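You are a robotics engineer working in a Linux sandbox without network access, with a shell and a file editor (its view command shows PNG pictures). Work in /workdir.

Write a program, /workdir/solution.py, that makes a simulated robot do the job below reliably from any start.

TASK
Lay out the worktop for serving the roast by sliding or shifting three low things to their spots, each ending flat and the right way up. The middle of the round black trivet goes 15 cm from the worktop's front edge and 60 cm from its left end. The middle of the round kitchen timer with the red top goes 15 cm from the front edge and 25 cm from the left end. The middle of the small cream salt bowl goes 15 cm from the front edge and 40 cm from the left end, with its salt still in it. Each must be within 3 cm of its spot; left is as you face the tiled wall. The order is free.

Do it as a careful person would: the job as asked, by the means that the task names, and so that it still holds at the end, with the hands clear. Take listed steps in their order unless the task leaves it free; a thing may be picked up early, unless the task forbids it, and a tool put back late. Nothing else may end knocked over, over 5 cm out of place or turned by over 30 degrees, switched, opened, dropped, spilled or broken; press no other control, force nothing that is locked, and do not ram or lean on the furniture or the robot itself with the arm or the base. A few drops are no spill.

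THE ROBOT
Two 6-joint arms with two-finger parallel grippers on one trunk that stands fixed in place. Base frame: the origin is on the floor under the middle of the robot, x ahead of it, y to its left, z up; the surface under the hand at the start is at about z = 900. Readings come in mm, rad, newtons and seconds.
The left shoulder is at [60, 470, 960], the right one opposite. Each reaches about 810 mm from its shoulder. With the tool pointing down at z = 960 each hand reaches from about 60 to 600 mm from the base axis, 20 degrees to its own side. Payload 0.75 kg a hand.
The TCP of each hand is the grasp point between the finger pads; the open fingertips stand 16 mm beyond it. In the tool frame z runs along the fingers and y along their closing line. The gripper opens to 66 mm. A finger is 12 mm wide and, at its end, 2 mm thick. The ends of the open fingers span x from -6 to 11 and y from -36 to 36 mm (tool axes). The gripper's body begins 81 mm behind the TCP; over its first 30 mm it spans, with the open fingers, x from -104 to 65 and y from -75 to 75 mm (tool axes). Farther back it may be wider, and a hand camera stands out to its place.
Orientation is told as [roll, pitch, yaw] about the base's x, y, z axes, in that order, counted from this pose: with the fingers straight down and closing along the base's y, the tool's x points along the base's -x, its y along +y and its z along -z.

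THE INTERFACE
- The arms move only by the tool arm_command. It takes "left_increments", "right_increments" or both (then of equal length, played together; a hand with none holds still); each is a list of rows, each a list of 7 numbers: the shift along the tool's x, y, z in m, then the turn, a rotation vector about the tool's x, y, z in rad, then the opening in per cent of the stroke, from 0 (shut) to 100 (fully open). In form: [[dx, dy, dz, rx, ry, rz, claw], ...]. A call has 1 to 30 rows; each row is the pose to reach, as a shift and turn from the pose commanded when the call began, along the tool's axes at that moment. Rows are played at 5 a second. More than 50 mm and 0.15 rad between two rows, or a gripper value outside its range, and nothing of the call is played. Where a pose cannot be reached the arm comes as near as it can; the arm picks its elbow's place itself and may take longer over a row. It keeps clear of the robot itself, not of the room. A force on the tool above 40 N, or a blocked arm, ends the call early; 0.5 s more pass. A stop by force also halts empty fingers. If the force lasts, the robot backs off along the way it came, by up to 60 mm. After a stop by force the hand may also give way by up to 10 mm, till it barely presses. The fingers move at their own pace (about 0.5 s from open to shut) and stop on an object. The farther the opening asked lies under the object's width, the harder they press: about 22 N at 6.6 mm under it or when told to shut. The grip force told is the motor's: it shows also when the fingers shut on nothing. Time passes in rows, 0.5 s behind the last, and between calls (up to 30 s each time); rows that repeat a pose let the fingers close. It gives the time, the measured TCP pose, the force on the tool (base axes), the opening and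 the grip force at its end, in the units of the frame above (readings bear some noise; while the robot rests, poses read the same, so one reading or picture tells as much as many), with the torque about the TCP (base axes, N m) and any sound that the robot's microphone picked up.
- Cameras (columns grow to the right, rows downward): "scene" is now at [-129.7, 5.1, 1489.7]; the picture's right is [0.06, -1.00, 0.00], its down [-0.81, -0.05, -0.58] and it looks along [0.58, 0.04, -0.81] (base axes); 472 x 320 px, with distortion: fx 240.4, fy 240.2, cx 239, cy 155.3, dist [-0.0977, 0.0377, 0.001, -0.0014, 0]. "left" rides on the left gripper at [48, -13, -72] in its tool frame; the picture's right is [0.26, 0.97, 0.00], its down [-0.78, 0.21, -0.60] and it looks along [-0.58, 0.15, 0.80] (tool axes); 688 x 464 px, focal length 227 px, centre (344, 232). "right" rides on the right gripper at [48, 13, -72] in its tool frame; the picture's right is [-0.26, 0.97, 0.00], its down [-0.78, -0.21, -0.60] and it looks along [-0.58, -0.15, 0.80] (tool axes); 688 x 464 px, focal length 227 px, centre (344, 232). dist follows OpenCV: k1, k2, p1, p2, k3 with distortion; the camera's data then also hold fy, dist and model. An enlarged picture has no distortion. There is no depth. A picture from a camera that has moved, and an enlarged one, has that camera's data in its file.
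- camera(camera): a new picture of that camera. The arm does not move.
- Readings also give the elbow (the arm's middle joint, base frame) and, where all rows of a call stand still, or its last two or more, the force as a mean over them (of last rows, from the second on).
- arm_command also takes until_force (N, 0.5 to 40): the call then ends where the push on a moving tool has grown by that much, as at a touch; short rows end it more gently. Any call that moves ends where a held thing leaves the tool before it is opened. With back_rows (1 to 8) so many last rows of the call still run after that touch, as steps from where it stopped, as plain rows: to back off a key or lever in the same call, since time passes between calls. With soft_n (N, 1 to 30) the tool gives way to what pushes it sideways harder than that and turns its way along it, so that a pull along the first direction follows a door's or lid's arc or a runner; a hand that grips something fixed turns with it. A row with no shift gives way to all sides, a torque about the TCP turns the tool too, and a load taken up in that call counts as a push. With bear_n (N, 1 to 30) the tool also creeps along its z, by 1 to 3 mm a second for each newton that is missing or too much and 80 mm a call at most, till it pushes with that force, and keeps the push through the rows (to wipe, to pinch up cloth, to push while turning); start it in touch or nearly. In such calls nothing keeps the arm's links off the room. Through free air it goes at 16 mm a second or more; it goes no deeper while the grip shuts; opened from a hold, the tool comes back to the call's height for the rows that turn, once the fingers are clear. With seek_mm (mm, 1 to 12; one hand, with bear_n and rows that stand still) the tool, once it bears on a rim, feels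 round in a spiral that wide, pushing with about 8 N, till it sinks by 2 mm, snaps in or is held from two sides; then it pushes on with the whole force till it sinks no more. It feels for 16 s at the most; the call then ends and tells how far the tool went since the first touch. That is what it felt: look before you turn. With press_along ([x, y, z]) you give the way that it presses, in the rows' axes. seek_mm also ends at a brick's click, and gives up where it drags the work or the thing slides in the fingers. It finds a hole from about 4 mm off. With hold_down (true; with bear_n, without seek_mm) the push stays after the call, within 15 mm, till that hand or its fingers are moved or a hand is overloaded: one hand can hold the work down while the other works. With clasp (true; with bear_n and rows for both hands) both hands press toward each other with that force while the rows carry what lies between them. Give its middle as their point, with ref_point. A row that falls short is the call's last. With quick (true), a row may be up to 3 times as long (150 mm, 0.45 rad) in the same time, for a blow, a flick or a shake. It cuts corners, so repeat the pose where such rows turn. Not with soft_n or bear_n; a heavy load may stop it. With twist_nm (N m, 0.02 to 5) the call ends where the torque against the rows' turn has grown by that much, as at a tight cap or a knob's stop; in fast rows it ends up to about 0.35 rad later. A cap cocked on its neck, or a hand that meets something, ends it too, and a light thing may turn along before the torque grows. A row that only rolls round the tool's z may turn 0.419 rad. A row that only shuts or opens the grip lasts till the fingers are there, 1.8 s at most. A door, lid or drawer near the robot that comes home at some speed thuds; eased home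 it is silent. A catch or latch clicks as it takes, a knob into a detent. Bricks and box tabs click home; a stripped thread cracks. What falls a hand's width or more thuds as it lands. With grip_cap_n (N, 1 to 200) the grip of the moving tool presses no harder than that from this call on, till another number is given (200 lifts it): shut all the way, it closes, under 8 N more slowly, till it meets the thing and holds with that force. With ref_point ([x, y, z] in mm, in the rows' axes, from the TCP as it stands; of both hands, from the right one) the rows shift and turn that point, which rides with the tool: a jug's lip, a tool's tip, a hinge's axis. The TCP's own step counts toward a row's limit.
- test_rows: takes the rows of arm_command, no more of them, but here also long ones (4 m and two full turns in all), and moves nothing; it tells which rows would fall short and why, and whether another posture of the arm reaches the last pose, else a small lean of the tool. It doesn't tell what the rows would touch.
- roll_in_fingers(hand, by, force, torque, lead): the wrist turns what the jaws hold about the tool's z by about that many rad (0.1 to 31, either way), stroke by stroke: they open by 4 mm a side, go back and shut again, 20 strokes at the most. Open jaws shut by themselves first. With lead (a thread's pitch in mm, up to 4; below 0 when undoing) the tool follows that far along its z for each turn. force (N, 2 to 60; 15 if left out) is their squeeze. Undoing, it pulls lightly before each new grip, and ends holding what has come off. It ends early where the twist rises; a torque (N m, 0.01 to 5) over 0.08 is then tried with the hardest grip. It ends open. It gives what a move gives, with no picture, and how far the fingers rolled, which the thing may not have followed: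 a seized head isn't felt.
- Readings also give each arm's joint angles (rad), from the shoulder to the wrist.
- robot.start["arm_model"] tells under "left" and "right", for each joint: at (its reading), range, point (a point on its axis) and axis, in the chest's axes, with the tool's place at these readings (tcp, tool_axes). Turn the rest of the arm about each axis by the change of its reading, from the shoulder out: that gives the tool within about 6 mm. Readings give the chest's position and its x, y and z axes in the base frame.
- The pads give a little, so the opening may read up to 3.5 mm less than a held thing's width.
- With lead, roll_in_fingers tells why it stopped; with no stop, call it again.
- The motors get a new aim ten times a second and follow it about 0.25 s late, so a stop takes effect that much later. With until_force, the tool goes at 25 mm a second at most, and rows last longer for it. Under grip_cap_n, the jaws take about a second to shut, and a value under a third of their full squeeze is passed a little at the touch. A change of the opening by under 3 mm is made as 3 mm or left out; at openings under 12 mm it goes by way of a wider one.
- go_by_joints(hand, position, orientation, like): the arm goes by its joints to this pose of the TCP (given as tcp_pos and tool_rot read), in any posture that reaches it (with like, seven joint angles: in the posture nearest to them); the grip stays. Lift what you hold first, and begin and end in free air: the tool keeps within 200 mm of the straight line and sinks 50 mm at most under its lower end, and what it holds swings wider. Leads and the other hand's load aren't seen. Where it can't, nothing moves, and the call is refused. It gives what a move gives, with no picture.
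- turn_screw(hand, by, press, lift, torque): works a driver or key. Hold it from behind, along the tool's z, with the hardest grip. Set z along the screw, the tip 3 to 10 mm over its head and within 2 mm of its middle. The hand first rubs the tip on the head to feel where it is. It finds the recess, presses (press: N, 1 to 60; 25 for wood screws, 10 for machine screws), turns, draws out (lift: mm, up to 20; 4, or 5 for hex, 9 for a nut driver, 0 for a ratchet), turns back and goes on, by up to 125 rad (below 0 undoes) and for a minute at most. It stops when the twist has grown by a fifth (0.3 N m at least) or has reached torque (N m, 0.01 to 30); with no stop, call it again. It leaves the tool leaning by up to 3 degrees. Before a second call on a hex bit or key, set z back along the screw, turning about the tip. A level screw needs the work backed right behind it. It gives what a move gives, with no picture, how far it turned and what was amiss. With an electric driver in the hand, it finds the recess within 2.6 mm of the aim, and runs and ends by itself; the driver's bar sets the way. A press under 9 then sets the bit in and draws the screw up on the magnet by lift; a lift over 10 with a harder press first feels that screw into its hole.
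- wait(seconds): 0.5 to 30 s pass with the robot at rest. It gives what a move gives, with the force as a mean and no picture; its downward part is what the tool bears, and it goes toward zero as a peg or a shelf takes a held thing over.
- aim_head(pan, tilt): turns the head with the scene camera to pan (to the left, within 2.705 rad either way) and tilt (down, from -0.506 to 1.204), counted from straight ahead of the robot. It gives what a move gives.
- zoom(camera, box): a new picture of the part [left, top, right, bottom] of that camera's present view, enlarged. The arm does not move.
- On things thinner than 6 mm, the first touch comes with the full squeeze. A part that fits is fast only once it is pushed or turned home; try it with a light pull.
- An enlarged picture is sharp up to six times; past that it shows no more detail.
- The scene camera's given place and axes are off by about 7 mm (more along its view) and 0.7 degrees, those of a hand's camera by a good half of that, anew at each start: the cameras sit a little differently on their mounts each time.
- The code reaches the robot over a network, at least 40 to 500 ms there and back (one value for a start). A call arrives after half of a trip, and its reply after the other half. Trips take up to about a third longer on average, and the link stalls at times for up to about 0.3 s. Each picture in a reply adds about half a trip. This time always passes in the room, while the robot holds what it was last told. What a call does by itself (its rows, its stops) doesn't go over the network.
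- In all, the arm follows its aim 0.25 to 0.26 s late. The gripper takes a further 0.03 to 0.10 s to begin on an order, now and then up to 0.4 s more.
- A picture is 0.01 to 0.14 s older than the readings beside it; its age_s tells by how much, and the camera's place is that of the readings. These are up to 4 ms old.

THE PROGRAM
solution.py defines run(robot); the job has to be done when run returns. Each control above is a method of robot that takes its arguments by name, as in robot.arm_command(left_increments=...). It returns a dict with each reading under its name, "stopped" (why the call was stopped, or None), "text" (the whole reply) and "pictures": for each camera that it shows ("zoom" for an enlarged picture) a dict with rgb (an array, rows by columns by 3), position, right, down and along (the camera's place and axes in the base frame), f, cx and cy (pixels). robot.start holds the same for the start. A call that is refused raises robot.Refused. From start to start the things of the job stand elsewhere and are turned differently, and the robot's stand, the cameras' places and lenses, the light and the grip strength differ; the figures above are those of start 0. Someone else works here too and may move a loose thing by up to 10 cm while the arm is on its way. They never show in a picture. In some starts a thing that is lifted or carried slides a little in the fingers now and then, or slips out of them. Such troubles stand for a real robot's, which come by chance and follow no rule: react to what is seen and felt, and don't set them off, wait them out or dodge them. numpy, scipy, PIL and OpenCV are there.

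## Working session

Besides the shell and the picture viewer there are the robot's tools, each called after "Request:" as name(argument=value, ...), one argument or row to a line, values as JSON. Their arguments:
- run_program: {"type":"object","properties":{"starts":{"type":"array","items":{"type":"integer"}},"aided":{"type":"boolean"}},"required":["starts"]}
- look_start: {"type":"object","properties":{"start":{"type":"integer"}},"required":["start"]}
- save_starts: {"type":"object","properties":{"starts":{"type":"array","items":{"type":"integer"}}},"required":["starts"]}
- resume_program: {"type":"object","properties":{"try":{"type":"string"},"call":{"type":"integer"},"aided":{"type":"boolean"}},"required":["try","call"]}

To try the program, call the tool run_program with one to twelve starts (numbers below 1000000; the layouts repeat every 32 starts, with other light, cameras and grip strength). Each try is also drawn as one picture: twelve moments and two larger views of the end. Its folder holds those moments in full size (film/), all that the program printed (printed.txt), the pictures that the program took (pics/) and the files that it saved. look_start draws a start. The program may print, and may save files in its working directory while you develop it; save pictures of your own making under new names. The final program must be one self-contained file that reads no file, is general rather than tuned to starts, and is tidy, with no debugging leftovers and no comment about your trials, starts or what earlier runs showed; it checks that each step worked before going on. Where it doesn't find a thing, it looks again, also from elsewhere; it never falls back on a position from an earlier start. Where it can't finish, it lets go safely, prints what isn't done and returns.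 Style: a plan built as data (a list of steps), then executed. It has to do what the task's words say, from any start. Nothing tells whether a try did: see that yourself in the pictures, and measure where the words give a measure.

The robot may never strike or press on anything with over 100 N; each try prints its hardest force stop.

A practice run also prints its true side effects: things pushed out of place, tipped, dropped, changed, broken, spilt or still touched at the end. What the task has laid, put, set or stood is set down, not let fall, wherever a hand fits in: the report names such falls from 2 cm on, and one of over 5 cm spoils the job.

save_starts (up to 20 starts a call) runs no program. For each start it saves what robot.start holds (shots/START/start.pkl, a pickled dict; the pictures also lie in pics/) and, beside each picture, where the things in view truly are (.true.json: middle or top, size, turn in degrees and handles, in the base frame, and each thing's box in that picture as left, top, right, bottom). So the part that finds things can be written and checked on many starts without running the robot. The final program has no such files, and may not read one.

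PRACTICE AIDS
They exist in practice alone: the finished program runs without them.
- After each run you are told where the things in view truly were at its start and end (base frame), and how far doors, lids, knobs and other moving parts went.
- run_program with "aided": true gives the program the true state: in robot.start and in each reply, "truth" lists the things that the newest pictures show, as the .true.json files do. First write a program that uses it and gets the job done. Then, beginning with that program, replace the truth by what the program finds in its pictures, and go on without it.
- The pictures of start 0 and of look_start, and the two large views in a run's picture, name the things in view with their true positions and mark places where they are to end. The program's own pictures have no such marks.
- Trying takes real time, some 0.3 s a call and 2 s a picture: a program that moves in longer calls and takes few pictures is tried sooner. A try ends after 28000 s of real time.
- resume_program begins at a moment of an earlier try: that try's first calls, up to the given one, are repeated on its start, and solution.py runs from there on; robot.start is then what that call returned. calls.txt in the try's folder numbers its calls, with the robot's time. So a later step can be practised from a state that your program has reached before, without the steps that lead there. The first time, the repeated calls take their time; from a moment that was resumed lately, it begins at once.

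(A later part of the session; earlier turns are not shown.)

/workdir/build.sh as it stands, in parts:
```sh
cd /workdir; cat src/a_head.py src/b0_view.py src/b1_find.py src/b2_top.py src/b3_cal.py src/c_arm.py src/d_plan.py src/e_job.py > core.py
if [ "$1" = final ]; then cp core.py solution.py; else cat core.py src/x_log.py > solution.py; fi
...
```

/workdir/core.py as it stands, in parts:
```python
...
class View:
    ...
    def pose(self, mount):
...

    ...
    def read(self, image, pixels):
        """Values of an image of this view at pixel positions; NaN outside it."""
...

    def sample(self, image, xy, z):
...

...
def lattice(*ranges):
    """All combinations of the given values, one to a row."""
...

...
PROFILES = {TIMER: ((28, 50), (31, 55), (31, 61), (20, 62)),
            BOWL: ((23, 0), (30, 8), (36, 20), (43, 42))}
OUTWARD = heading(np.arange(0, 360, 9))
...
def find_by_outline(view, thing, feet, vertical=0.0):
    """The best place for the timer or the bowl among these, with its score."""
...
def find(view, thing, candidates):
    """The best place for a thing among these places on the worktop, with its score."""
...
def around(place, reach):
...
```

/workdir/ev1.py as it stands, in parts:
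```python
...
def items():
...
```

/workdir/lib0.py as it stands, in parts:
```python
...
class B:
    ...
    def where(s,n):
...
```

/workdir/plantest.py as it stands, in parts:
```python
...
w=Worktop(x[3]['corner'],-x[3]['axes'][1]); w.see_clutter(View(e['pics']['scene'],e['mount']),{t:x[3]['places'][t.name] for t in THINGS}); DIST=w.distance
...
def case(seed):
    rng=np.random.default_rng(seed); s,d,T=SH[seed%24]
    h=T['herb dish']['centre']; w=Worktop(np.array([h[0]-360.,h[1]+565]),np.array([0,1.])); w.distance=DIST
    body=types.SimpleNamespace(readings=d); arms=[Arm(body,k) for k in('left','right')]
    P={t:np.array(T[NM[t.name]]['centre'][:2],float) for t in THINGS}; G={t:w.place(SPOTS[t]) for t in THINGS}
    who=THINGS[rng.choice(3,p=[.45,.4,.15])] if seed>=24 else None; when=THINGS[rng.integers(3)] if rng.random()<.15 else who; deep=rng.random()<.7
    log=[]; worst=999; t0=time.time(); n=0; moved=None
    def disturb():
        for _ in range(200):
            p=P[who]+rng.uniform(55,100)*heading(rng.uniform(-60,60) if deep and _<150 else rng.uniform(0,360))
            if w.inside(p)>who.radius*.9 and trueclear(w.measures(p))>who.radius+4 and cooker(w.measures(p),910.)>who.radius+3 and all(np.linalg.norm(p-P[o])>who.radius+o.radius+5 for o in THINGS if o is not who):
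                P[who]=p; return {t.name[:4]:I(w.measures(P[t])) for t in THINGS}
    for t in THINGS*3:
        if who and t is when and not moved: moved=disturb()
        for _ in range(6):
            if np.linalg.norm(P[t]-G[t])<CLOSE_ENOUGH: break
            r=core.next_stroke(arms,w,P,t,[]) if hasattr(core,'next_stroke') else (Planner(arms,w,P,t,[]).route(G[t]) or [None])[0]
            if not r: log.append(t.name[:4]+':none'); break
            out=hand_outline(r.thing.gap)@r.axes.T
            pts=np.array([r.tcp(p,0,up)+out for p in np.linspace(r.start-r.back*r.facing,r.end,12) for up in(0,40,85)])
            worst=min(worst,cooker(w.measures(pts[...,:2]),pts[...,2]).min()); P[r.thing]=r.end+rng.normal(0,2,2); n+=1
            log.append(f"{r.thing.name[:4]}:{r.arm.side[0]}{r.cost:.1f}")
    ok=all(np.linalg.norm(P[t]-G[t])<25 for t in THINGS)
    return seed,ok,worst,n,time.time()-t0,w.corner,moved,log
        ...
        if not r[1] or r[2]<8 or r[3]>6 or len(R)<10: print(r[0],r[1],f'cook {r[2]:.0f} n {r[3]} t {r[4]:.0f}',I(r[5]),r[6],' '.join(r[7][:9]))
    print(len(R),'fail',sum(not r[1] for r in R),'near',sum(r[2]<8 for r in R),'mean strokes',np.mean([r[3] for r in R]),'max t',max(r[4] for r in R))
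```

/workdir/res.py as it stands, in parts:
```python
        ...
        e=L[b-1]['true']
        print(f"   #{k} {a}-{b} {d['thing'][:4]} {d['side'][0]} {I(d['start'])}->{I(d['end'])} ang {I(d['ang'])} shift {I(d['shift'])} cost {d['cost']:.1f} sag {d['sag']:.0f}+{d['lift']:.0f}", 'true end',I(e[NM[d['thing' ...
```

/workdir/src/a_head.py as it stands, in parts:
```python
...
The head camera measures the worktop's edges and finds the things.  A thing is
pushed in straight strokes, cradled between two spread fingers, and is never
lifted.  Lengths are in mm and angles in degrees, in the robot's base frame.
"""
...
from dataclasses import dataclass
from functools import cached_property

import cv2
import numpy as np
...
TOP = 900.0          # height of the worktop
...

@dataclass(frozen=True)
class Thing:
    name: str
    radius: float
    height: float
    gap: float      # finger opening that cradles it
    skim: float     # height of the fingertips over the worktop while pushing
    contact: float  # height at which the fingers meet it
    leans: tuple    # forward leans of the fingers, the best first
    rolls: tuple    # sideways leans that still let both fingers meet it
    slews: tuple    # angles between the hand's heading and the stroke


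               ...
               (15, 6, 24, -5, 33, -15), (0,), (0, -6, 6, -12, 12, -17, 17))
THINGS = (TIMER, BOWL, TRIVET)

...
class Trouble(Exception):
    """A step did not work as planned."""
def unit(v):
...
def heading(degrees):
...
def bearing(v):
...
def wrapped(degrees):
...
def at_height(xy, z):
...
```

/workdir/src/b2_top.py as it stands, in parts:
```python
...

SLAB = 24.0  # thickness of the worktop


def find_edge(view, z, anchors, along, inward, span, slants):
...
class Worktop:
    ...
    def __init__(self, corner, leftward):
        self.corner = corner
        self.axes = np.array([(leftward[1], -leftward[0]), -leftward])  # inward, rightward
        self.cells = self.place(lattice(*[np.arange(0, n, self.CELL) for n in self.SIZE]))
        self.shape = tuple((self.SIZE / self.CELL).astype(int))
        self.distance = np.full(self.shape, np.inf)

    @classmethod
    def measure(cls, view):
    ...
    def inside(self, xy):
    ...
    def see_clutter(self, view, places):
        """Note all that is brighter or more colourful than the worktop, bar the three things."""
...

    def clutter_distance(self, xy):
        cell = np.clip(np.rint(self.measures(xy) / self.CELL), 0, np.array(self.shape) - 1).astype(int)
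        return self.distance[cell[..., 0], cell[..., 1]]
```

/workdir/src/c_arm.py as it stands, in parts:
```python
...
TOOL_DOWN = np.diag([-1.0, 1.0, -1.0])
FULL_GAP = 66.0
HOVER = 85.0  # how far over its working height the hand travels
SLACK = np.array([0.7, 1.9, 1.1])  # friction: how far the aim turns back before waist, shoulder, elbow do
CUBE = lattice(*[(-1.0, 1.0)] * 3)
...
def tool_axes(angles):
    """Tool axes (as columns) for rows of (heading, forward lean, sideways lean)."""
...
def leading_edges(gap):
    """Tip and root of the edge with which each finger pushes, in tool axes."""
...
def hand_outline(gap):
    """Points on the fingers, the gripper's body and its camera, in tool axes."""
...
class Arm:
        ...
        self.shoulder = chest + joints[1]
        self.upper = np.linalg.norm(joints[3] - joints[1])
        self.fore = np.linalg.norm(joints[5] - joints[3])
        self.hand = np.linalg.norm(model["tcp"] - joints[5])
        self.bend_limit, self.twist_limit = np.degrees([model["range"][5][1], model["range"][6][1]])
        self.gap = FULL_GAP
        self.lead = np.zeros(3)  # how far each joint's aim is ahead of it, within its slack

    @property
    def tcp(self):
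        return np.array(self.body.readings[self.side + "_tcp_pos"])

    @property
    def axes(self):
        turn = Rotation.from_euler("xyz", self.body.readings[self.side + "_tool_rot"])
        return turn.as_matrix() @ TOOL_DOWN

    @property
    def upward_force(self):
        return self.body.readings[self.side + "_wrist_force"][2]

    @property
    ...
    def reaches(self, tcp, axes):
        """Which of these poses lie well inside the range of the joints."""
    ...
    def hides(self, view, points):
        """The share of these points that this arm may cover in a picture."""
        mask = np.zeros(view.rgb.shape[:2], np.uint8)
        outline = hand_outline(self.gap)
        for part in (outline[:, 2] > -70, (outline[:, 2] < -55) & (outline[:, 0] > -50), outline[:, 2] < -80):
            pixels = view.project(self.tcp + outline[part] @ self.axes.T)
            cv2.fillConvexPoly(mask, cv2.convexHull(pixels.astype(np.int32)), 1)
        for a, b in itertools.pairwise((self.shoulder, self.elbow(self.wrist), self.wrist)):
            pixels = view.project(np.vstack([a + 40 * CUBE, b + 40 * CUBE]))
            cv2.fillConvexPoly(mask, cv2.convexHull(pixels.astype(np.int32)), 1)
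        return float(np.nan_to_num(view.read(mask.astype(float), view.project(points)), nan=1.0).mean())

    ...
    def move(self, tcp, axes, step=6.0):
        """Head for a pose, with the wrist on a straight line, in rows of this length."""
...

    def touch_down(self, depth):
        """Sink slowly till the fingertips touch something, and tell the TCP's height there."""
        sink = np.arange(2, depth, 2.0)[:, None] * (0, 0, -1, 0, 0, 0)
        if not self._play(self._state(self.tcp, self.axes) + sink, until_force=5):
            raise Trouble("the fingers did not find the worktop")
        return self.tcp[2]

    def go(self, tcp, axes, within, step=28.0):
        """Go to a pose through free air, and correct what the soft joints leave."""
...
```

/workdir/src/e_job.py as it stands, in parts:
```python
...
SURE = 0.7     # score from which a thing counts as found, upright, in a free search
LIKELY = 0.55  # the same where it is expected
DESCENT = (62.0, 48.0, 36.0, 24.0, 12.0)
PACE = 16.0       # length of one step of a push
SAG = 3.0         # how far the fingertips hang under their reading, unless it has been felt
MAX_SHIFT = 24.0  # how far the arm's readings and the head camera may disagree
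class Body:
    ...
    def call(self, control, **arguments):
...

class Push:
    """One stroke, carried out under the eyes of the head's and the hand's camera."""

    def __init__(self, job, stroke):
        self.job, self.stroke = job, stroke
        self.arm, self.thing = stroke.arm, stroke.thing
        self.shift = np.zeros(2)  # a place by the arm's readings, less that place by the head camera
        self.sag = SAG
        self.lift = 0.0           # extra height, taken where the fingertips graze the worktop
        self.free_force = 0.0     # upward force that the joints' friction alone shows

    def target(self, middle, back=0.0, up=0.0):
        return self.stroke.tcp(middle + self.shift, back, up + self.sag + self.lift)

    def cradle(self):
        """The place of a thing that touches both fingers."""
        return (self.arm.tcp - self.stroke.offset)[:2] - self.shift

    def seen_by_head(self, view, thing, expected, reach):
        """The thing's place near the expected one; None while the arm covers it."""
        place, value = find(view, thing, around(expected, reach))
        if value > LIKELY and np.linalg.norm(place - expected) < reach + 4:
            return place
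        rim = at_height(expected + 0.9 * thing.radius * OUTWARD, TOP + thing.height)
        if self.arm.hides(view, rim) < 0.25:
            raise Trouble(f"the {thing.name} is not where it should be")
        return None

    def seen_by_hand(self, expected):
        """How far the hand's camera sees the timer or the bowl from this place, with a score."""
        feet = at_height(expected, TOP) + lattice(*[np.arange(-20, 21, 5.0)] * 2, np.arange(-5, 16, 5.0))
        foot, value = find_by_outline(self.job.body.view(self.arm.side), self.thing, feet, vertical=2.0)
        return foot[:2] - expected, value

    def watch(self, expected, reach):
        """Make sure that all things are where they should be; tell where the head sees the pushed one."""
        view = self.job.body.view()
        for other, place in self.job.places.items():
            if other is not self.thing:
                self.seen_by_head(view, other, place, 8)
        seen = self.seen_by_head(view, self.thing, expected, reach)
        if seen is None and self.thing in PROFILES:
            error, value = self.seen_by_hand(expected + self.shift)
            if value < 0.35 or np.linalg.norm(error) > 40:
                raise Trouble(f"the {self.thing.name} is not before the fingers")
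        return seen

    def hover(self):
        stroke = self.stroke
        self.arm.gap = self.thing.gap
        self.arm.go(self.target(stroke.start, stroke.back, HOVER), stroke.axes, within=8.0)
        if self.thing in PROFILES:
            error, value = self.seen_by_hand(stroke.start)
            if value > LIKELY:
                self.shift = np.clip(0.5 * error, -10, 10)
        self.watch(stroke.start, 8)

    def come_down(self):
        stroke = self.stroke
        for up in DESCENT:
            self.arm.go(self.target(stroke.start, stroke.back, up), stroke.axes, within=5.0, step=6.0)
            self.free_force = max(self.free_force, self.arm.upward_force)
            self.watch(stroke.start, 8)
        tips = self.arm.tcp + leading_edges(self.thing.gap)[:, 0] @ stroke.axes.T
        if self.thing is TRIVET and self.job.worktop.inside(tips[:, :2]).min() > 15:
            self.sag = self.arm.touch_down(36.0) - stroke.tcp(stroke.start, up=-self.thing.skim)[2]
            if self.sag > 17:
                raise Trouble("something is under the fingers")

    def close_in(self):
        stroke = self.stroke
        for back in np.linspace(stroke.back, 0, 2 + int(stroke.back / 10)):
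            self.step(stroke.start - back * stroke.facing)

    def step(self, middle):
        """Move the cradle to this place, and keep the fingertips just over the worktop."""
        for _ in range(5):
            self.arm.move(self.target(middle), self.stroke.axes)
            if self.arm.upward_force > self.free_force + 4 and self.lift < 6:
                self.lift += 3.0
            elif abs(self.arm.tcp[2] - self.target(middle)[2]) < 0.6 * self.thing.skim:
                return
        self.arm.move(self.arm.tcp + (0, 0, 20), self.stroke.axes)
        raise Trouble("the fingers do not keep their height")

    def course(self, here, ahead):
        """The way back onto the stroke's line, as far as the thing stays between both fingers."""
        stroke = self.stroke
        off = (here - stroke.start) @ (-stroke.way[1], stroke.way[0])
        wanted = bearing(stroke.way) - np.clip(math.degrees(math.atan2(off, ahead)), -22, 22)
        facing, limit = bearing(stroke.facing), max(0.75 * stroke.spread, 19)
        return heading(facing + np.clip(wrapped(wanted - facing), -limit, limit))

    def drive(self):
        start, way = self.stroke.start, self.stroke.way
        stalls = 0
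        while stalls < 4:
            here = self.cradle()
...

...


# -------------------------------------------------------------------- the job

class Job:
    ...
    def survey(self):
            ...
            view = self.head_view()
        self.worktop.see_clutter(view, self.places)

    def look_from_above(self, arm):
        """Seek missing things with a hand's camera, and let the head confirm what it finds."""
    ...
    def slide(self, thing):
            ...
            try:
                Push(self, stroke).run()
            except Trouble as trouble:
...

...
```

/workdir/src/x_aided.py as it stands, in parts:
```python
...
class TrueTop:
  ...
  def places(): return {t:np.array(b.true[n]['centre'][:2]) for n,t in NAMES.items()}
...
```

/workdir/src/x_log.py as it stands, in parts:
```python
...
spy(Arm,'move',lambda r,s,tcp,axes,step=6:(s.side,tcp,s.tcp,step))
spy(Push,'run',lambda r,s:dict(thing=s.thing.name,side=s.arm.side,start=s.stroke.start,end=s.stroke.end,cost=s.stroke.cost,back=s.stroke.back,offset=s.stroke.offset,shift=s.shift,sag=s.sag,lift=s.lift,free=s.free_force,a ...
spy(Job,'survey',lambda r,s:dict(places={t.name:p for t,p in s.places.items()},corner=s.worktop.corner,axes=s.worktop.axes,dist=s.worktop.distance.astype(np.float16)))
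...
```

View /workdir/pics/v.png

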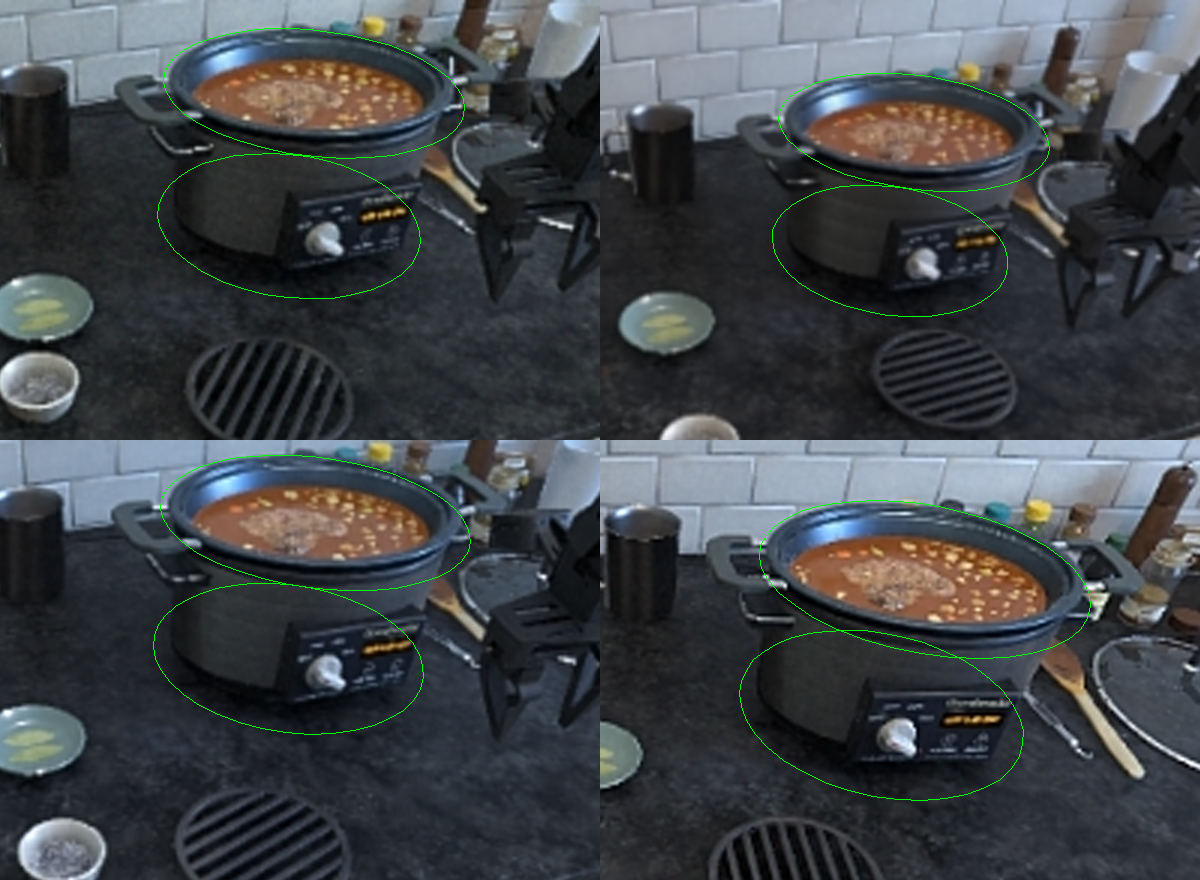

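```bash
cd /workdir && cp -r src src_v011 && python3 - <<'E'
s=open('src/a_head.py').read()
a=s.index('@dataclass(frozen=True)\nclass Thing'); b=s.index('THINGS = ')
s=s[:a]+'''@dataclass(frozen=True)
class Thing:
    name: str
    radius: float
    height: float


TIMER = Thing("timer", 31.0, 62.0)
BOWL = Thing("salt bowl", 41.5, 41.0)
TRIVET = Thing("trivet", 90.0, 18.0)
COOKER = Thing("cooker", 190.0, 220.0)  # only in the way
'''+s[b:]
s=s.replace('''pushed in straight strokes, cradled between two spread fingers, and is never
lifted.  Lengths are in mm and angles in degrees, in the robot's base frame.''','''pushed in straight strokes, cradled between two spread fingers; where no hand
can get behind it, it is pinched and drawn along.  Lengths are in mm and angles
in degrees, in the robot's base frame.''')
open('src/a_head.py','w').write(s)

s=open('src/b2_top.py').read()
s=s.replace('''SLAB = 24.0  # thickness of the worktop
''','''SLAB = 24.0  # thickness of the worktop
STEW = TOP + 180.0  # height of the food in the cooker
''')
s=s.replace('''        self.distance = np.full(self.shape, np.inf)
''','''        self.distance = np.full(self.shape, np.inf)
        self.obstacles = {}
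''')
s=s.replace('''    def clutter_distance(self, xy):''','''    def see_cooker(self, view):
        """The cooker is as dark as the worktop, so it is found by the broad red patch of its stew."""
        points = lattice(np.arange(250, 700, 5.0), np.arange(0, self.SIZE[1], 5.0))
        red = np.nan_to_num(view.sample(view.redness, self.place(points), STEW)).reshape(90, -1)
        share = ndimage.uniform_filter(np.tanh(red.clip(0) / 0.3), (25, 35), mode="constant")
        if share.max() > 0.55:
            blobs = ndimage.label(share > 0.7 * share.max())[0].ravel()
            self.obstacles[COOKER] = self.place(points[blobs == blobs[share.argmax()]].mean(0))

    def clutter_distance(self, xy):''')
open('src/b2_top.py','w').write(s)

s=open('src/c_arm.py').read()
s=s.replace('''    @property
    def wrist(self):''','''    @property
    def opening(self):
        return self.body.readings[self.side + "_finger_gap"]

    @property
    def wrist(self):''')
s=s.replace("outline = hand_outline(self.gap)","outline = hand_outline(self.opening)")
s=s.replace('''    def touch_down(self, depth):''','''    def grip(self, gap):
        """Open or shut the fingers, gently, with the arm at rest."""
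        self.gap = gap
        rows = 3 * [[0.0] * 6 + [100 * gap / FULL_GAP]]
        self.body.call("arm_command", **{self.side + "_increments": rows}, grip_cap_n=GRIP_FORCE)

    def touch_down(self, depth):''')
s=s.replace('''FULL_GAP = 66.0
''','''FULL_GAP = 66.0
GRIP_FORCE = 12.0
''')
open('src/c_arm.py','w').write(s)
E
cat > src/d_plan.py <<'E'
# ----------------------------------------------------- ways of holding a thing

RUN_UP = 15.0  # gap between fingers and thing when the hand comes down


class Poses(NamedTuple):
    """Hand poses at a thing; each field has one row for each pose, or is that of a single pose."""
    axes: np.ndarray    # the tool's axes
    offset: np.ndarray  # the TCP, from the thing's foot
    facing: np.ndarray  # the way in which the hand comes up to the thing
    back: np.ndarray    # how far short of that the hand comes down
    play: np.ndarray    # how far from the facing the hand may move without losing the thing
    cost: np.ndarray

    def pick(self, rows):
        return Poses(*(field[rows] for field in self))


@dataclass(frozen=True)
class Hold:
    thing: Thing
    gap: float    # finger opening
    skim: float   # height of the fingertips over the worktop
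    leans: tuple  # forward leans of the fingers, the best first
    rolls: tuple  # sideways leans

    def styles(self, headings):
        """All combinations of heading, lean and roll, with the cost of their lean."""
        angles = lattice(headings, self.leans, self.rolls)
        return angles, 0.07 * (angles[:, 1:2] == self.leans).argmax(1)

    def tcp_height(self, axes):
        return self.skim - (axes[:, 2] @ hand_outline(self.gap).T).min(1)

    def hands(self, axes, offset):
        """The hand's outline in each pose, from the thing's foot."""
        return np.einsum("nij,pj->npi", axes, hand_outline(self.gap)) + offset[:, None]

    def run_up(self, axes, offset, facing):
        """How far each hand has to stand back to come down clear of the thing."""
        hands = self.hands(axes, offset)
        ahead = np.einsum("npi,ni->np", hands[..., :2], facing)
        reach = (self.thing.radius + RUN_UP) ** 2 - (hands[..., :2] ** 2).sum(-1) + ahead ** 2
        low = (hands[..., 2] < self.thing.height + 10) & (reach > 0)
        return np.where(low, ahead + np.sqrt(np.abs(reach)), RUN_UP).max(1)


@dataclass(frozen=True)
class Cradle(Hold):
    """The thing is pushed by the leading edges of two spread fingers."""
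    contact: float  # height at which they meet it
    slews: tuple    # angles between the hand's heading and the stroke

    def poses(self, course):
        angles, cost = self.styles(course + np.array(self.slews))
        axes = tool_axes(angles)
        height = self.tcp_height(axes)
        tips, roots = np.einsum("nij,fej->enfi", axes, leading_edges(self.gap))
        share = (self.contact - height[:, None] - tips[..., 2]) / (roots - tips)[..., 2]
        touch = (tips + np.clip(share, 0, 1)[..., None] * (roots - tips))[..., :2]
        chord = touch[:, 1] - touch[:, 0]
        facing = unit(chord)[:, ::-1] * (1, -1)
        spread = np.arcsin(np.linalg.norm(chord, axis=1) / 2 / self.thing.radius)
        offset = at_height(-touch.mean(1) - self.thing.radius * np.cos(spread)[:, None] * facing, height)
        askew = np.abs(wrapped(bearing(facing) - course)) / max(self.slews)
        cost += 0.8 * askew ** 2 + 0.015 * np.abs(angles[:, 2])
        play = np.maximum(0.75 * np.degrees(spread), 19)
        return Poses(axes, offset, facing, self.run_up(axes, offset, facing), play, cost).pick(askew < 1.05)


@dataclass(frozen=True)
class Pinch(Hold):
    """The fingers shut on the thing: across it from behind, or from above on a wall that they lean along."""
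    wall: float = 0.0  # how far that wall is from the thing's middle

    def poses(self, _course):
        angles, cost = self.styles(np.arange(-180, 180, 15.0))
        axes, facing = tool_axes(angles), heading(angles[:, 0])
        left = heading(angles[:, 0] + 90)
        outward = -np.sign((axes[:, :2, 2] * left).sum(1, keepdims=True)) * left
        offset = at_height(4 * facing + self.wall * outward, self.tcp_height(axes))
        back = np.zeros(len(axes)) if self.wall else self.run_up(axes, offset, facing)
        return Poses(axes, offset, facing, back, np.full(len(axes), 180.0), cost + PINCH_COST)


PINCH_COST = 2.5  # pushing is the simpler way, and is preferred
HOLDS = (
    Cradle(TIMER, gap=50.0, skim=8.0, leans=(27, 20, 35, 10, 43), rolls=(0, -8, 8, -16, 16),
           contact=16.0, slews=(0, -12, 12, -22, 22, -30, 30)),
    Cradle(BOWL, gap=54.0, skim=9.0, leans=(12, 20, 3, 30, 40), rolls=(0, -8, 8, -16, 16),
           contact=39.0, slews=(0, -10, 10, -19, 19, -27, 27)),
    Cradle(TRIVET, gap=66.0, skim=5.0, leans=(15, 6, 24, -5, 33, -15), rolls=(0,),
           contact=14.0, slews=(0, -6, 6, -12, 12, -17, 17)),
    Pinch(TIMER, gap=66.0, skim=9.0, leans=(35, 27, 42, 20), rolls=(0,)),
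    Pinch(BOWL, gap=50.0, skim=14.0, leans=(0, 12, -10, 24), rolls=(-20, 20), wall=43.0),
)


# ------------------------------------------------------------ planning strokes

MIN_CLEAR = 5.0    # least distance that is kept from everything else
GOOD_CLEAR = 25.0  # distance that is kept where there is room
CLUTTER_HEIGHT = 55.0
VIA_REACHES = (40, 70, 110, 160, 220)


@dataclass
class Stroke:
    hold: Hold
    arm: Arm
    start: np.ndarray  # the thing's middle before and after
    end: np.ndarray
    pose: Poses
    cost: float

    @property
    def way(self):
        return unit(self.end - self.start)

    def tcp(self, middle, back=0.0, up=0.0):
        return at_height(middle - back * self.pose.facing, TOP + up) + self.pose.offset


def least_cost(start, end):
    """What a stroke costs at best."""
    length = np.linalg.norm(end - start)
    return 1 + length / 500 if length else 0.0


class Planner:
    """Chooses arm, hand pose and way for sliding one thing past everything else."""

    def __init__(self, arms, worktop, places, thing, failures):
        self.arms, self.worktop, self.thing, self.failures = arms, worktop, thing, failures
        self.others = {other: xy for other, xy in (places | worktop.obstacles).items() if other is not thing}
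        self.start = places[thing]
        self.holds = [hold for hold in HOLDS if hold.thing is thing]

    def clearance(self, points):
        """How far these points are from the other things and from the clutter."""
        xy, height = points[..., :2], points[..., 2] - TOP
        clear = np.maximum(self.worktop.clutter_distance(xy), height - CLUTTER_HEIGHT)
        for other, place in self.others.items():
            beside = np.linalg.norm(xy - place, axis=-1) - other.radius
            clear = np.minimum(clear, np.maximum(beside, height - other.height))
        return clear

    def path_clearance(self, start, end):
        """The room that the thing has on its way, beyond what it lacks where it stands."""
        path = np.linspace(start, end, 25)
        clear = np.minimum(self.clearance(at_height(path, TOP)), self.worktop.inside(path))
        clear -= self.thing.radius
        allowed = np.minimum(clear[0] - 2 + 0.15 * np.linalg.norm(path - start, axis=1), GOOD_CLEAR)
        return float(np.min(np.where(clear >= allowed, GOOD_CLEAR, clear)))

    def hand_clearance(self, hold, poses, start, end):
        """The room that the hand has in each pose, from where it comes down to the stroke's end."""
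        line = np.linspace(start, end, 2 + int(np.linalg.norm(end - start) / 20))
        landing = start - poses.back[:, None] * poses.facing
        paths = at_height(np.hstack([landing[:, None], np.tile(line, (len(landing), 1, 1))]), TOP)
        return self.clearance(hold.hands(poses.axes, poses.offset)[:, None] + paths[:, :, None]).min((1, 2))

    @staticmethod
    def within_reach(arm, poses, start, end):
        landing = start - poses.back[:, None] * poses.facing
        tcps = [at_height(xy, TOP + up) + poses.offset for xy in (landing, end) for up in (0, HOVER)]
        return poses.pick(arm.reaches(np.array(tcps), poses.axes).all(0))

    def doubt(self, arm, start, axes):
        """Extra cost of hand poses like those that have failed at this place."""
        cost = np.zeros(len(axes))
        for failed in self.failures:
            if failed.arm is arm and np.linalg.norm(failed.start - start) < 15:
                cost += np.exp(-np.linalg.norm(axes - failed.pose.axes, axis=(1, 2)) / 0.5)
        return cost

    def stroke(self, start, end):
        """The best straight stroke between two places, or None."""
        room = self.path_clearance(start, end)
        if np.linalg.norm(end - start) < 3 or room < MIN_CLEAR:
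            return None
        best = None
        for hold in self.holds:
            candidates = hold.poses(bearing(end - start))
            for arm in self.arms:
                poses = self.within_reach(arm, candidates, start, end)
                cost = least_cost(start, end) + poses.cost + self.doubt(arm, start, poses.axes)
                limit = best.cost if best else np.inf
                if not (cost < limit).any():
                    continue
                clear = np.minimum(self.hand_clearance(hold, poses, start, end), room)
                cost += np.where(clear < MIN_CLEAR, np.inf, 3 * np.clip(1 - clear / GOOD_CLEAR, 0, 1) ** 2)
                if cost.min() < limit:
                    best = Stroke(hold, arm, start, end, poses.pick(cost.argmin()), cost.min())
        return best

    def route(self, goal):
        """The cheapest list of strokes to the goal that a best-first search finds; empty if none."""
        best, best_cost = [], math.inf
        queue, visited, order = [], set(), itertools.count()

        def branch(strokes, here):
            turns = np.arange(0, 360, 30 if strokes else 10) + bearing(goal - here)
            vias = [here + reach * heading(turn) for reach in VIA_REACHES for turn in turns]
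            for end in [goal] + [via for via in vias if np.linalg.norm(via - goal) > 35]:
                bound = sum(s.cost for s in strokes) + least_cost(here, end) + least_cost(end, goal)
                heapq.heappush(queue, (bound, next(order), strokes, here, end))

        branch([], self.start)
        while queue and queue[0][0] < best_cost and len(visited) < 150:
            _, _, strokes, here, end = heapq.heappop(queue)
            cell = tuple(end // 20)
            stroke = None if strokes and cell in visited and end is not goal else self.stroke(here, end)
            if not stroke:
                continue
            strokes = strokes + [stroke]
            if end is not goal:
                visited.add(cell)
                branch(strokes, end)
            elif sum(s.cost for s in strokes) < best_cost:
                best, best_cost = strokes, sum(s.cost for s in strokes)
        return best


E
python3 - <<'E'
s=open('/workdir/src/a_head.py').read()
s=s.replace("from functools import cached_property\n","from functools import cached_property\nfrom typing import NamedTuple\n")
open('/workdir/src/a_head.py','w').write(s)
s=open('/workdir/src/e_job.py').read()
a=s.index('class Push:'); b=s.index('# -------------------------------------------------------------------- the job')
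s=s[:a]+'''class Push:
    """One stroke, carried out under the eyes of the head's and the hand's camera."""

    def __init__(self, job, stroke):
        self.job, self.stroke = job, stroke
        self.arm, self.hold, self.pose = stroke.arm, stroke.hold, stroke.pose
        self.thing = stroke.hold.thing
        self.shift = np.zeros(2)  # a place by the arm's readings, less that place by the head camera
        self.sag = SAG
        self.lift = 0.0           # extra height, taken where the fingertips graze the worktop
        self.free_force = 0.0     # upward force that the joints' friction alone shows

    def target(self, middle, back=0.0, up=0.0):
        return self.stroke.tcp(middle + self.shift, back, up + self.sag + self.lift)

    def held_place(self):
        """The place of a thing that touches both fingers."""
        return (self.arm.tcp - self.pose.offset)[:2] - self.shift

    def seen_by_head(self, view, thing, expected, reach):
        """The thing's place near the expected one; None while the arm covers it."""
        place, value = find(view, thing, around(expected, reach))
        if value > LIKELY and np.linalg.norm(place - expected) < reach + 4:
            return place
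        rim = at_height(expected + 0.9 * thing.radius * OUTWARD, TOP + thing.height)
        if self.arm.hides(view, rim) < 0.25:
            raise Trouble(f"the {thing.name} is not where it should be")
        return None

    def seen_by_hand(self, expected):
        """How far the hand's camera sees the timer or the bowl from this place, with a score."""
        feet = at_height(expected, TOP) + lattice(*[np.arange(-20, 21, 5.0)] * 2, np.arange(-5, 16, 5.0))
        foot, value = find_by_outline(self.job.body.view(self.arm.side), self.thing, feet, vertical=2.0)
        return foot[:2] - expected, value

    def confirm(self, expected, least):
        """Let the hand's camera make sure of a thing that the head cannot see."""
        error, value = self.seen_by_hand(expected + self.shift)
        if value < least or np.linalg.norm(error) > 40:
            raise Trouble(f"the {self.thing.name} is not before the fingers")

    def watch(self, expected, reach, least):
        """Make sure that all things are where they should be; tell where the head sees the moved one."""
        view = self.job.body.view()
        for other, place in self.job.places.items():
            if other is not self.thing:
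                self.seen_by_head(view, other, place, 8)
        seen = self.seen_by_head(view, self.thing, expected, reach)
        if seen is None and self.thing in PROFILES:
            self.confirm(expected, least)
        return seen

    def hover(self):
        start = self.stroke.start
        self.arm.gap = self.hold.gap
        self.arm.go(self.target(start, self.pose.back, HOVER), self.pose.axes, within=8.0)
        if self.thing in PROFILES:
            error, value = self.seen_by_hand(start)
            if value > LIKELY:
                self.shift = np.clip(0.5 * error, -10, 10)
        self.watch(start, 8, LIKELY)

    def come_down(self):
        start = self.stroke.start
        for up in DESCENT:
            self.arm.go(self.target(start, self.pose.back, up), self.pose.axes, within=5.0, step=6.0)
            self.free_force = max(self.free_force, self.arm.upward_force)
            self.watch(start, 8, LIKELY)
        tips = self.arm.tcp + leading_edges(self.hold.gap)[:, 0] @ self.pose.axes.T
        if self.thing is TRIVET and self.job.worktop.inside(tips[:, :2]).min() > 15:
            self.sag = self.arm.touch_down(36.0) - self.stroke.tcp(start, up=-self.hold.skim)[2]
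            if self.sag > 17:
                raise Trouble("something is under the fingers")

    def close_in(self):
        for back in np.linspace(self.pose.back, 0, 2 + int(self.pose.back / 10)):
            self.step(self.stroke.start - back * self.pose.facing)

    def step(self, middle):
        """Bring the hold to this place, and keep the fingertips just over the worktop."""
        for _ in range(5):
            self.arm.move(self.target(middle), self.pose.axes)
            if self.arm.upward_force > self.free_force + 4 and self.lift < 6:
                self.lift += 3.0
            elif abs(self.arm.tcp[2] - self.target(middle)[2]) < min(0.6 * self.hold.skim, 5.5):
                return
        self.arm.move(self.arm.tcp + (0, 0, 20), self.pose.axes)
        raise Trouble("the fingers do not keep their height")

    def course(self, here, ahead):
        """The way back onto the stroke's line, as far as the thing stays between both fingers."""
        way, facing = self.stroke.way, bearing(self.pose.facing)
        off = (here - self.stroke.start) @ (-way[1], way[0])
        wanted = bearing(way) - np.clip(math.degrees(math.atan2(off, ahead)), -22, 22)
        return heading(facing + np.clip(wrapped(wanted - facing), -self.pose.play, self.pose.play))

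    def drive(self):
        start, way = self.stroke.start, self.stroke.way
        stalls = 0
        while stalls < 4:
            here = self.held_place()
            rest = (self.stroke.end - here) @ way
            if rest < 2:
                return
            ahead = min(PACE, 2 + 0.7 * rest)
            self.step(here + ahead * self.course(here, ahead))
            seen = self.watch(self.held_place(), 20, FAINT)
            if seen is not None and ((seen - start) @ way > 4 or (self.held_place() - seen) @ way > 0):
                self.shift = self.shift + (self.held_place() - seen)
            if np.linalg.norm(self.shift) > MAX_SHIFT:
                raise Trouble(f"the {self.thing.name} has left the fingers")
            stalls += (self.held_place() - here) @ way < 0.25 * ahead
        raise Trouble(f"the {self.thing.name} does not get any farther")

    def run(self):
        self.hover()
        self.come_down()
        try:
            self.close_in()
            self.drive()
        finally:
            self.arm.move(self.arm.tcp - at_height((self.pose.back + 4) * self.pose.facing, -6.0), self.pose.axes)


class Draw(Push):
    """A stroke with the thing pinched.  The hand eases it off the worktop, so as not to press it down."""

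    def confirm(self, expected, least):
        if self.arm.gap:
            super().confirm(expected, least)
        elif not self.hold.wall and self.arm.opening < 1.6 * self.thing.radius:
            raise Trouble(f"the {self.thing.name} is not between the fingers")

    def drive(self):
        try:
            self.arm.grip(0.0)
            self.confirm(self.stroke.start, FAINT)
            taken = self.arm.tcp[2]
            self.lift += taken + 5 - self.target(self.stroke.start)[2]
            super().drive()
            self.arm.move(at_height(self.arm.tcp[:2], taken + 2), self.pose.axes)
        finally:
            self.arm.grip(self.hold.gap)


'''+s[b:]
s=s.replace('''LIKELY = 0.55  # the same where it is expected
''','''LIKELY = 0.55  # the same where it is expected
FAINT = 0.35   # the same where the fingers cover a part of it
''')
s=s.replace("                Push(self, stroke).run()","                (Draw if isinstance(stroke.hold, Pinch) else Push)(self, stroke).run()")
s=s.replace('''        self.worktop.see_clutter(view, self.places)
''','''        self.worktop.see_clutter(view, self.places)
        self.worktop.see_cooker(view)
''')
open('/workdir/src/e_job.py','w').write(s)
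s=open('/workdir/src/x_log.py').read()
s=s.replace("back=s.stroke.back,offset=s.stroke.offset","back=s.pose.back,offset=s.pose.offset,kind=type(s).__name__").replace("s.stroke.axes","s.pose.axes")
open('/workdir/src/x_log.py','w').write(s)
s=open('/workdir/plantest.py').read()
s=s.replace("w.distance=DIST","w.distance=DIST; w.obstacles={COOKER:w.place((475,956))}")
s=s.replace("out=hand_outline(r.thing.gap)@r.axes.T","r.thing=r.hold.thing; out=hand_outline(r.hold.gap)@r.pose.axes.T").replace("r.back*r.facing","r.pose.back*r.pose.facing")
s=s.replace('{r.arm.side[0]}{r.cost:.1f}")','{r.arm.side[0]}{r.cost:.1f}"+"P"*isinstance(r.hold,Pinch))')
s=s.replace("'max t',max(r[4] for r in R))","'max t',max(r[4] for r in R),'pinched',[r[0] for r in R if any('P' in x for x in r[7])])")
open('/workdir/plantest.py','w').write(s)
E
sh build.sh; time python3 plantest.py "range(0,224)"
```

```text
51 False cook 172 n 2 t 1 [230,550] {'time': '[153,251]', 'salt': '[148,402]', 'triv': '[259,777]'} time:l1.2 salt:r1.8 triv:none triv:none triv:none
74 False cook 192 n 2 t 2 [280,450] {'time': '[150,252]', 'salt': '[149,400]', 'triv': '[255,689]'} time:l2.3 salt:r2.6 triv:none triv:none triv:none
108 False cook 166 n 3 t 2 [280,500] {'time': '[152,254]', 'salt': '[150,399]', 'triv': '[280,751]'} time:l2.3 time:l1.2 salt:r1.7 triv:none triv:none triv:none
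147 False cook 172 n 2 t 1 [230,550] {'time': '[149,251]', 'salt': '[151,398]', 'triv': '[256,781]'} time:l1.2 salt:r1.8 triv:none triv:none triv:none
224 fail 4 near 0 mean strokes 3.3125 max t 3.7602381706237793 pinched [26, 27, 32, 34, 39, 44, 47, 49, 50, 53, 54, 60, 63, 67, 73, 77, 80, 86, 87, 89, 95, 97, 105, 111, 113, 115, 122, 123, 126, 127, 129, 132, 141, 143, 146, 149, 152, 154, 160, 165, 167, 169, 170, 173, 177, 180, 185, 189, 207, 209, 211, 213, 222]
real	1m47.200s
user	3m28.893s
sys	0m2.897s
```

```bash
cd /workdir && python3 - <<'E'
s=open('src/d_plan.py').read()
s=s.replace('''    thing: Thing
    gap: float    # finger opening''','''    thing: Thing
    cost: float   # plain pushes are preferred
    gap: float    # finger opening''')
s=s.replace('''with the cost of their lean."""''','''with their cost."""''')
s=s.replace("return angles, 0.07 * (","return angles, self.cost + 0.07 * (")
s=s.replace('''        askew = np.abs(wrapped(bearing(facing) - course)) / max(self.slews)
        cost += 0.8 * askew ** 2 + 0.015 * np.abs(angles[:, 2])
        play = np.maximum(0.75 * np.degrees(spread), 19)
''','''        askew = np.abs(wrapped(bearing(facing) - course)) / max(self.slews)
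        cost += 0.8 * askew ** 2 + 0.015 * np.abs(angles[:, 2])
        play = np.maximum(0.75 * np.degrees(spread), max(self.slews) + 2)
''')
s=s.replace("cost + PINCH_COST)","cost)")
a=s.index('PINCH_COST = '); b=s.index('# ------------------------------------------------------------ planning')
s=s[:a]+'''HOLDS = (
    Cradle(TIMER, cost=0.0, gap=50.0, skim=8.0, leans=(27, 20, 35, 10, 43), rolls=(0, -8, 8, -16, 16),
           contact=16.0, slews=(0, -12, 12, -22, 22, -30, 30)),
    Cradle(BOWL, cost=0.0, gap=54.0, skim=9.0, leans=(12, 20, 3, 30, 40), rolls=(0, -8, 8, -16, 16),
           contact=39.0, slews=(0, -10, 10, -19, 19, -27, 27)),
    Cradle(TRIVET, cost=0.0, gap=66.0, skim=5.0, leans=(15, 6, 24, -5, 33, -15), rolls=(0,),
           contact=14.0, slews=(0, -6, 6, -12, 12, -17, 17)),
    Cradle(TRIVET, cost=2.0, gap=66.0, skim=5.0, leans=(15, 6, 24, -5, 33, -15), rolls=(0,),
           contact=14.0, slews=(-24, 24, -32, 32)),
    Pinch(TIMER, cost=2.5, gap=66.0, skim=9.0, leans=(35, 27, 42, 20), rolls=(0,)),
    Pinch(BOWL, cost=2.5, gap=50.0, skim=14.0, leans=(0, 12, -10, 24), rolls=(-20, 20), wall=43.0),
)


'''+s[b:]
open('src/d_plan.py','w').write(s)
s=open('plantest.py').read()
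s=s.replace("p=[.45,.4,.15]","p=[.45,.4,.15] if seed<1000 else [0,0,1]")
open('plantest.py','w').write(s)
E
sh build.sh; python3 plantest.py "[51,74,108,147]"; python3 plantest.py "range(1000,1100)"; cat build.sh
```

```text
51 True cook 25 n 5 t 2 [230,550] {'time': '[153,251]', 'salt': '[148,402]', 'triv': '[259,777]'} time:l1.2 salt:r1.8 triv:r4.4 triv:r6.0 triv:r4.0
74 True cook 33 n 5 t 2 [280,450] {'time': '[150,252]', 'salt': '[149,400]', 'triv': '[255,689]'} time:l2.3 salt:r2.6 triv:r5.7 triv:r2.0 triv:r1.3
108 False cook 166 n 3 t 3 [280,500] {'time': '[152,254]', 'salt': '[150,399]', 'triv': '[280,751]'} time:l2.3 time:l1.2 salt:r1.7 triv:none triv:none triv:none
147 False cook 11 n 4 t 2 [230,550] {'time': '[149,251]', 'salt': '[151,398]', 'triv': '[256,781]'} time:l1.2 salt:r1.8 triv:r2.9 triv:r5.2 triv:none triv:none triv:none
4 fail 2 near 0 mean strokes 4.25 max t 2.763871192932129 pinched []
1044 False cook 166 n 3 t 4 [280,500] {'time': '[151,251]', 'salt': '[150,400]', 'triv': '[267,765]'} time:l2.3 time:l1.2 salt:r1.7 triv:none triv:none triv:none
1068 False cook 166 n 3 t 3 [280,500] {'time': '[149,251]', 'salt': '[148,401]', 'triv': '[280,767]'} time:l2.3 time:l1.2 salt:r1.7 triv:none triv:none triv:none
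1092 False cook 166 n 3 t 3 [280,500] {'time': '[153,249]', 'salt': '[146,400]', 'triv': '[269,700]'} time:l2.3 time:l1.2 salt:r1.7 triv:none triv:none triv:none
100 fail 3 near 0 mean strokes 3.3 max t 3.5538413524627686 pinched []
cd /workdir; cat src/a_head.py src/b0_view.py src/b1_find.py src/b2_top.py src/b3_cal.py src/c_arm.py src/d_plan.py src/e_job.py > core.py
if [ "$1" = final ]; then cp core.py solution.py; else cat core.py src/x_log.py > solution.py; fi
python3 -c "import solution"
```

```bash
cd /workdir && sh build.sh && cat >> solution.py <<'E'

import dataclasses
HOLDS=tuple(dataclasses.replace(h,cost=h.cost if h.cost else 5.0) for h in HOLDS)
E
python3 -c "import solution"; sed -i "s/{d\['thing'\]\[:4\]} {d\['side'\]\[0\]}/{d['thing'][:4]} {d.get('kind','')} {d['side'][0]}/" res.py
```

```text
(no output)
```

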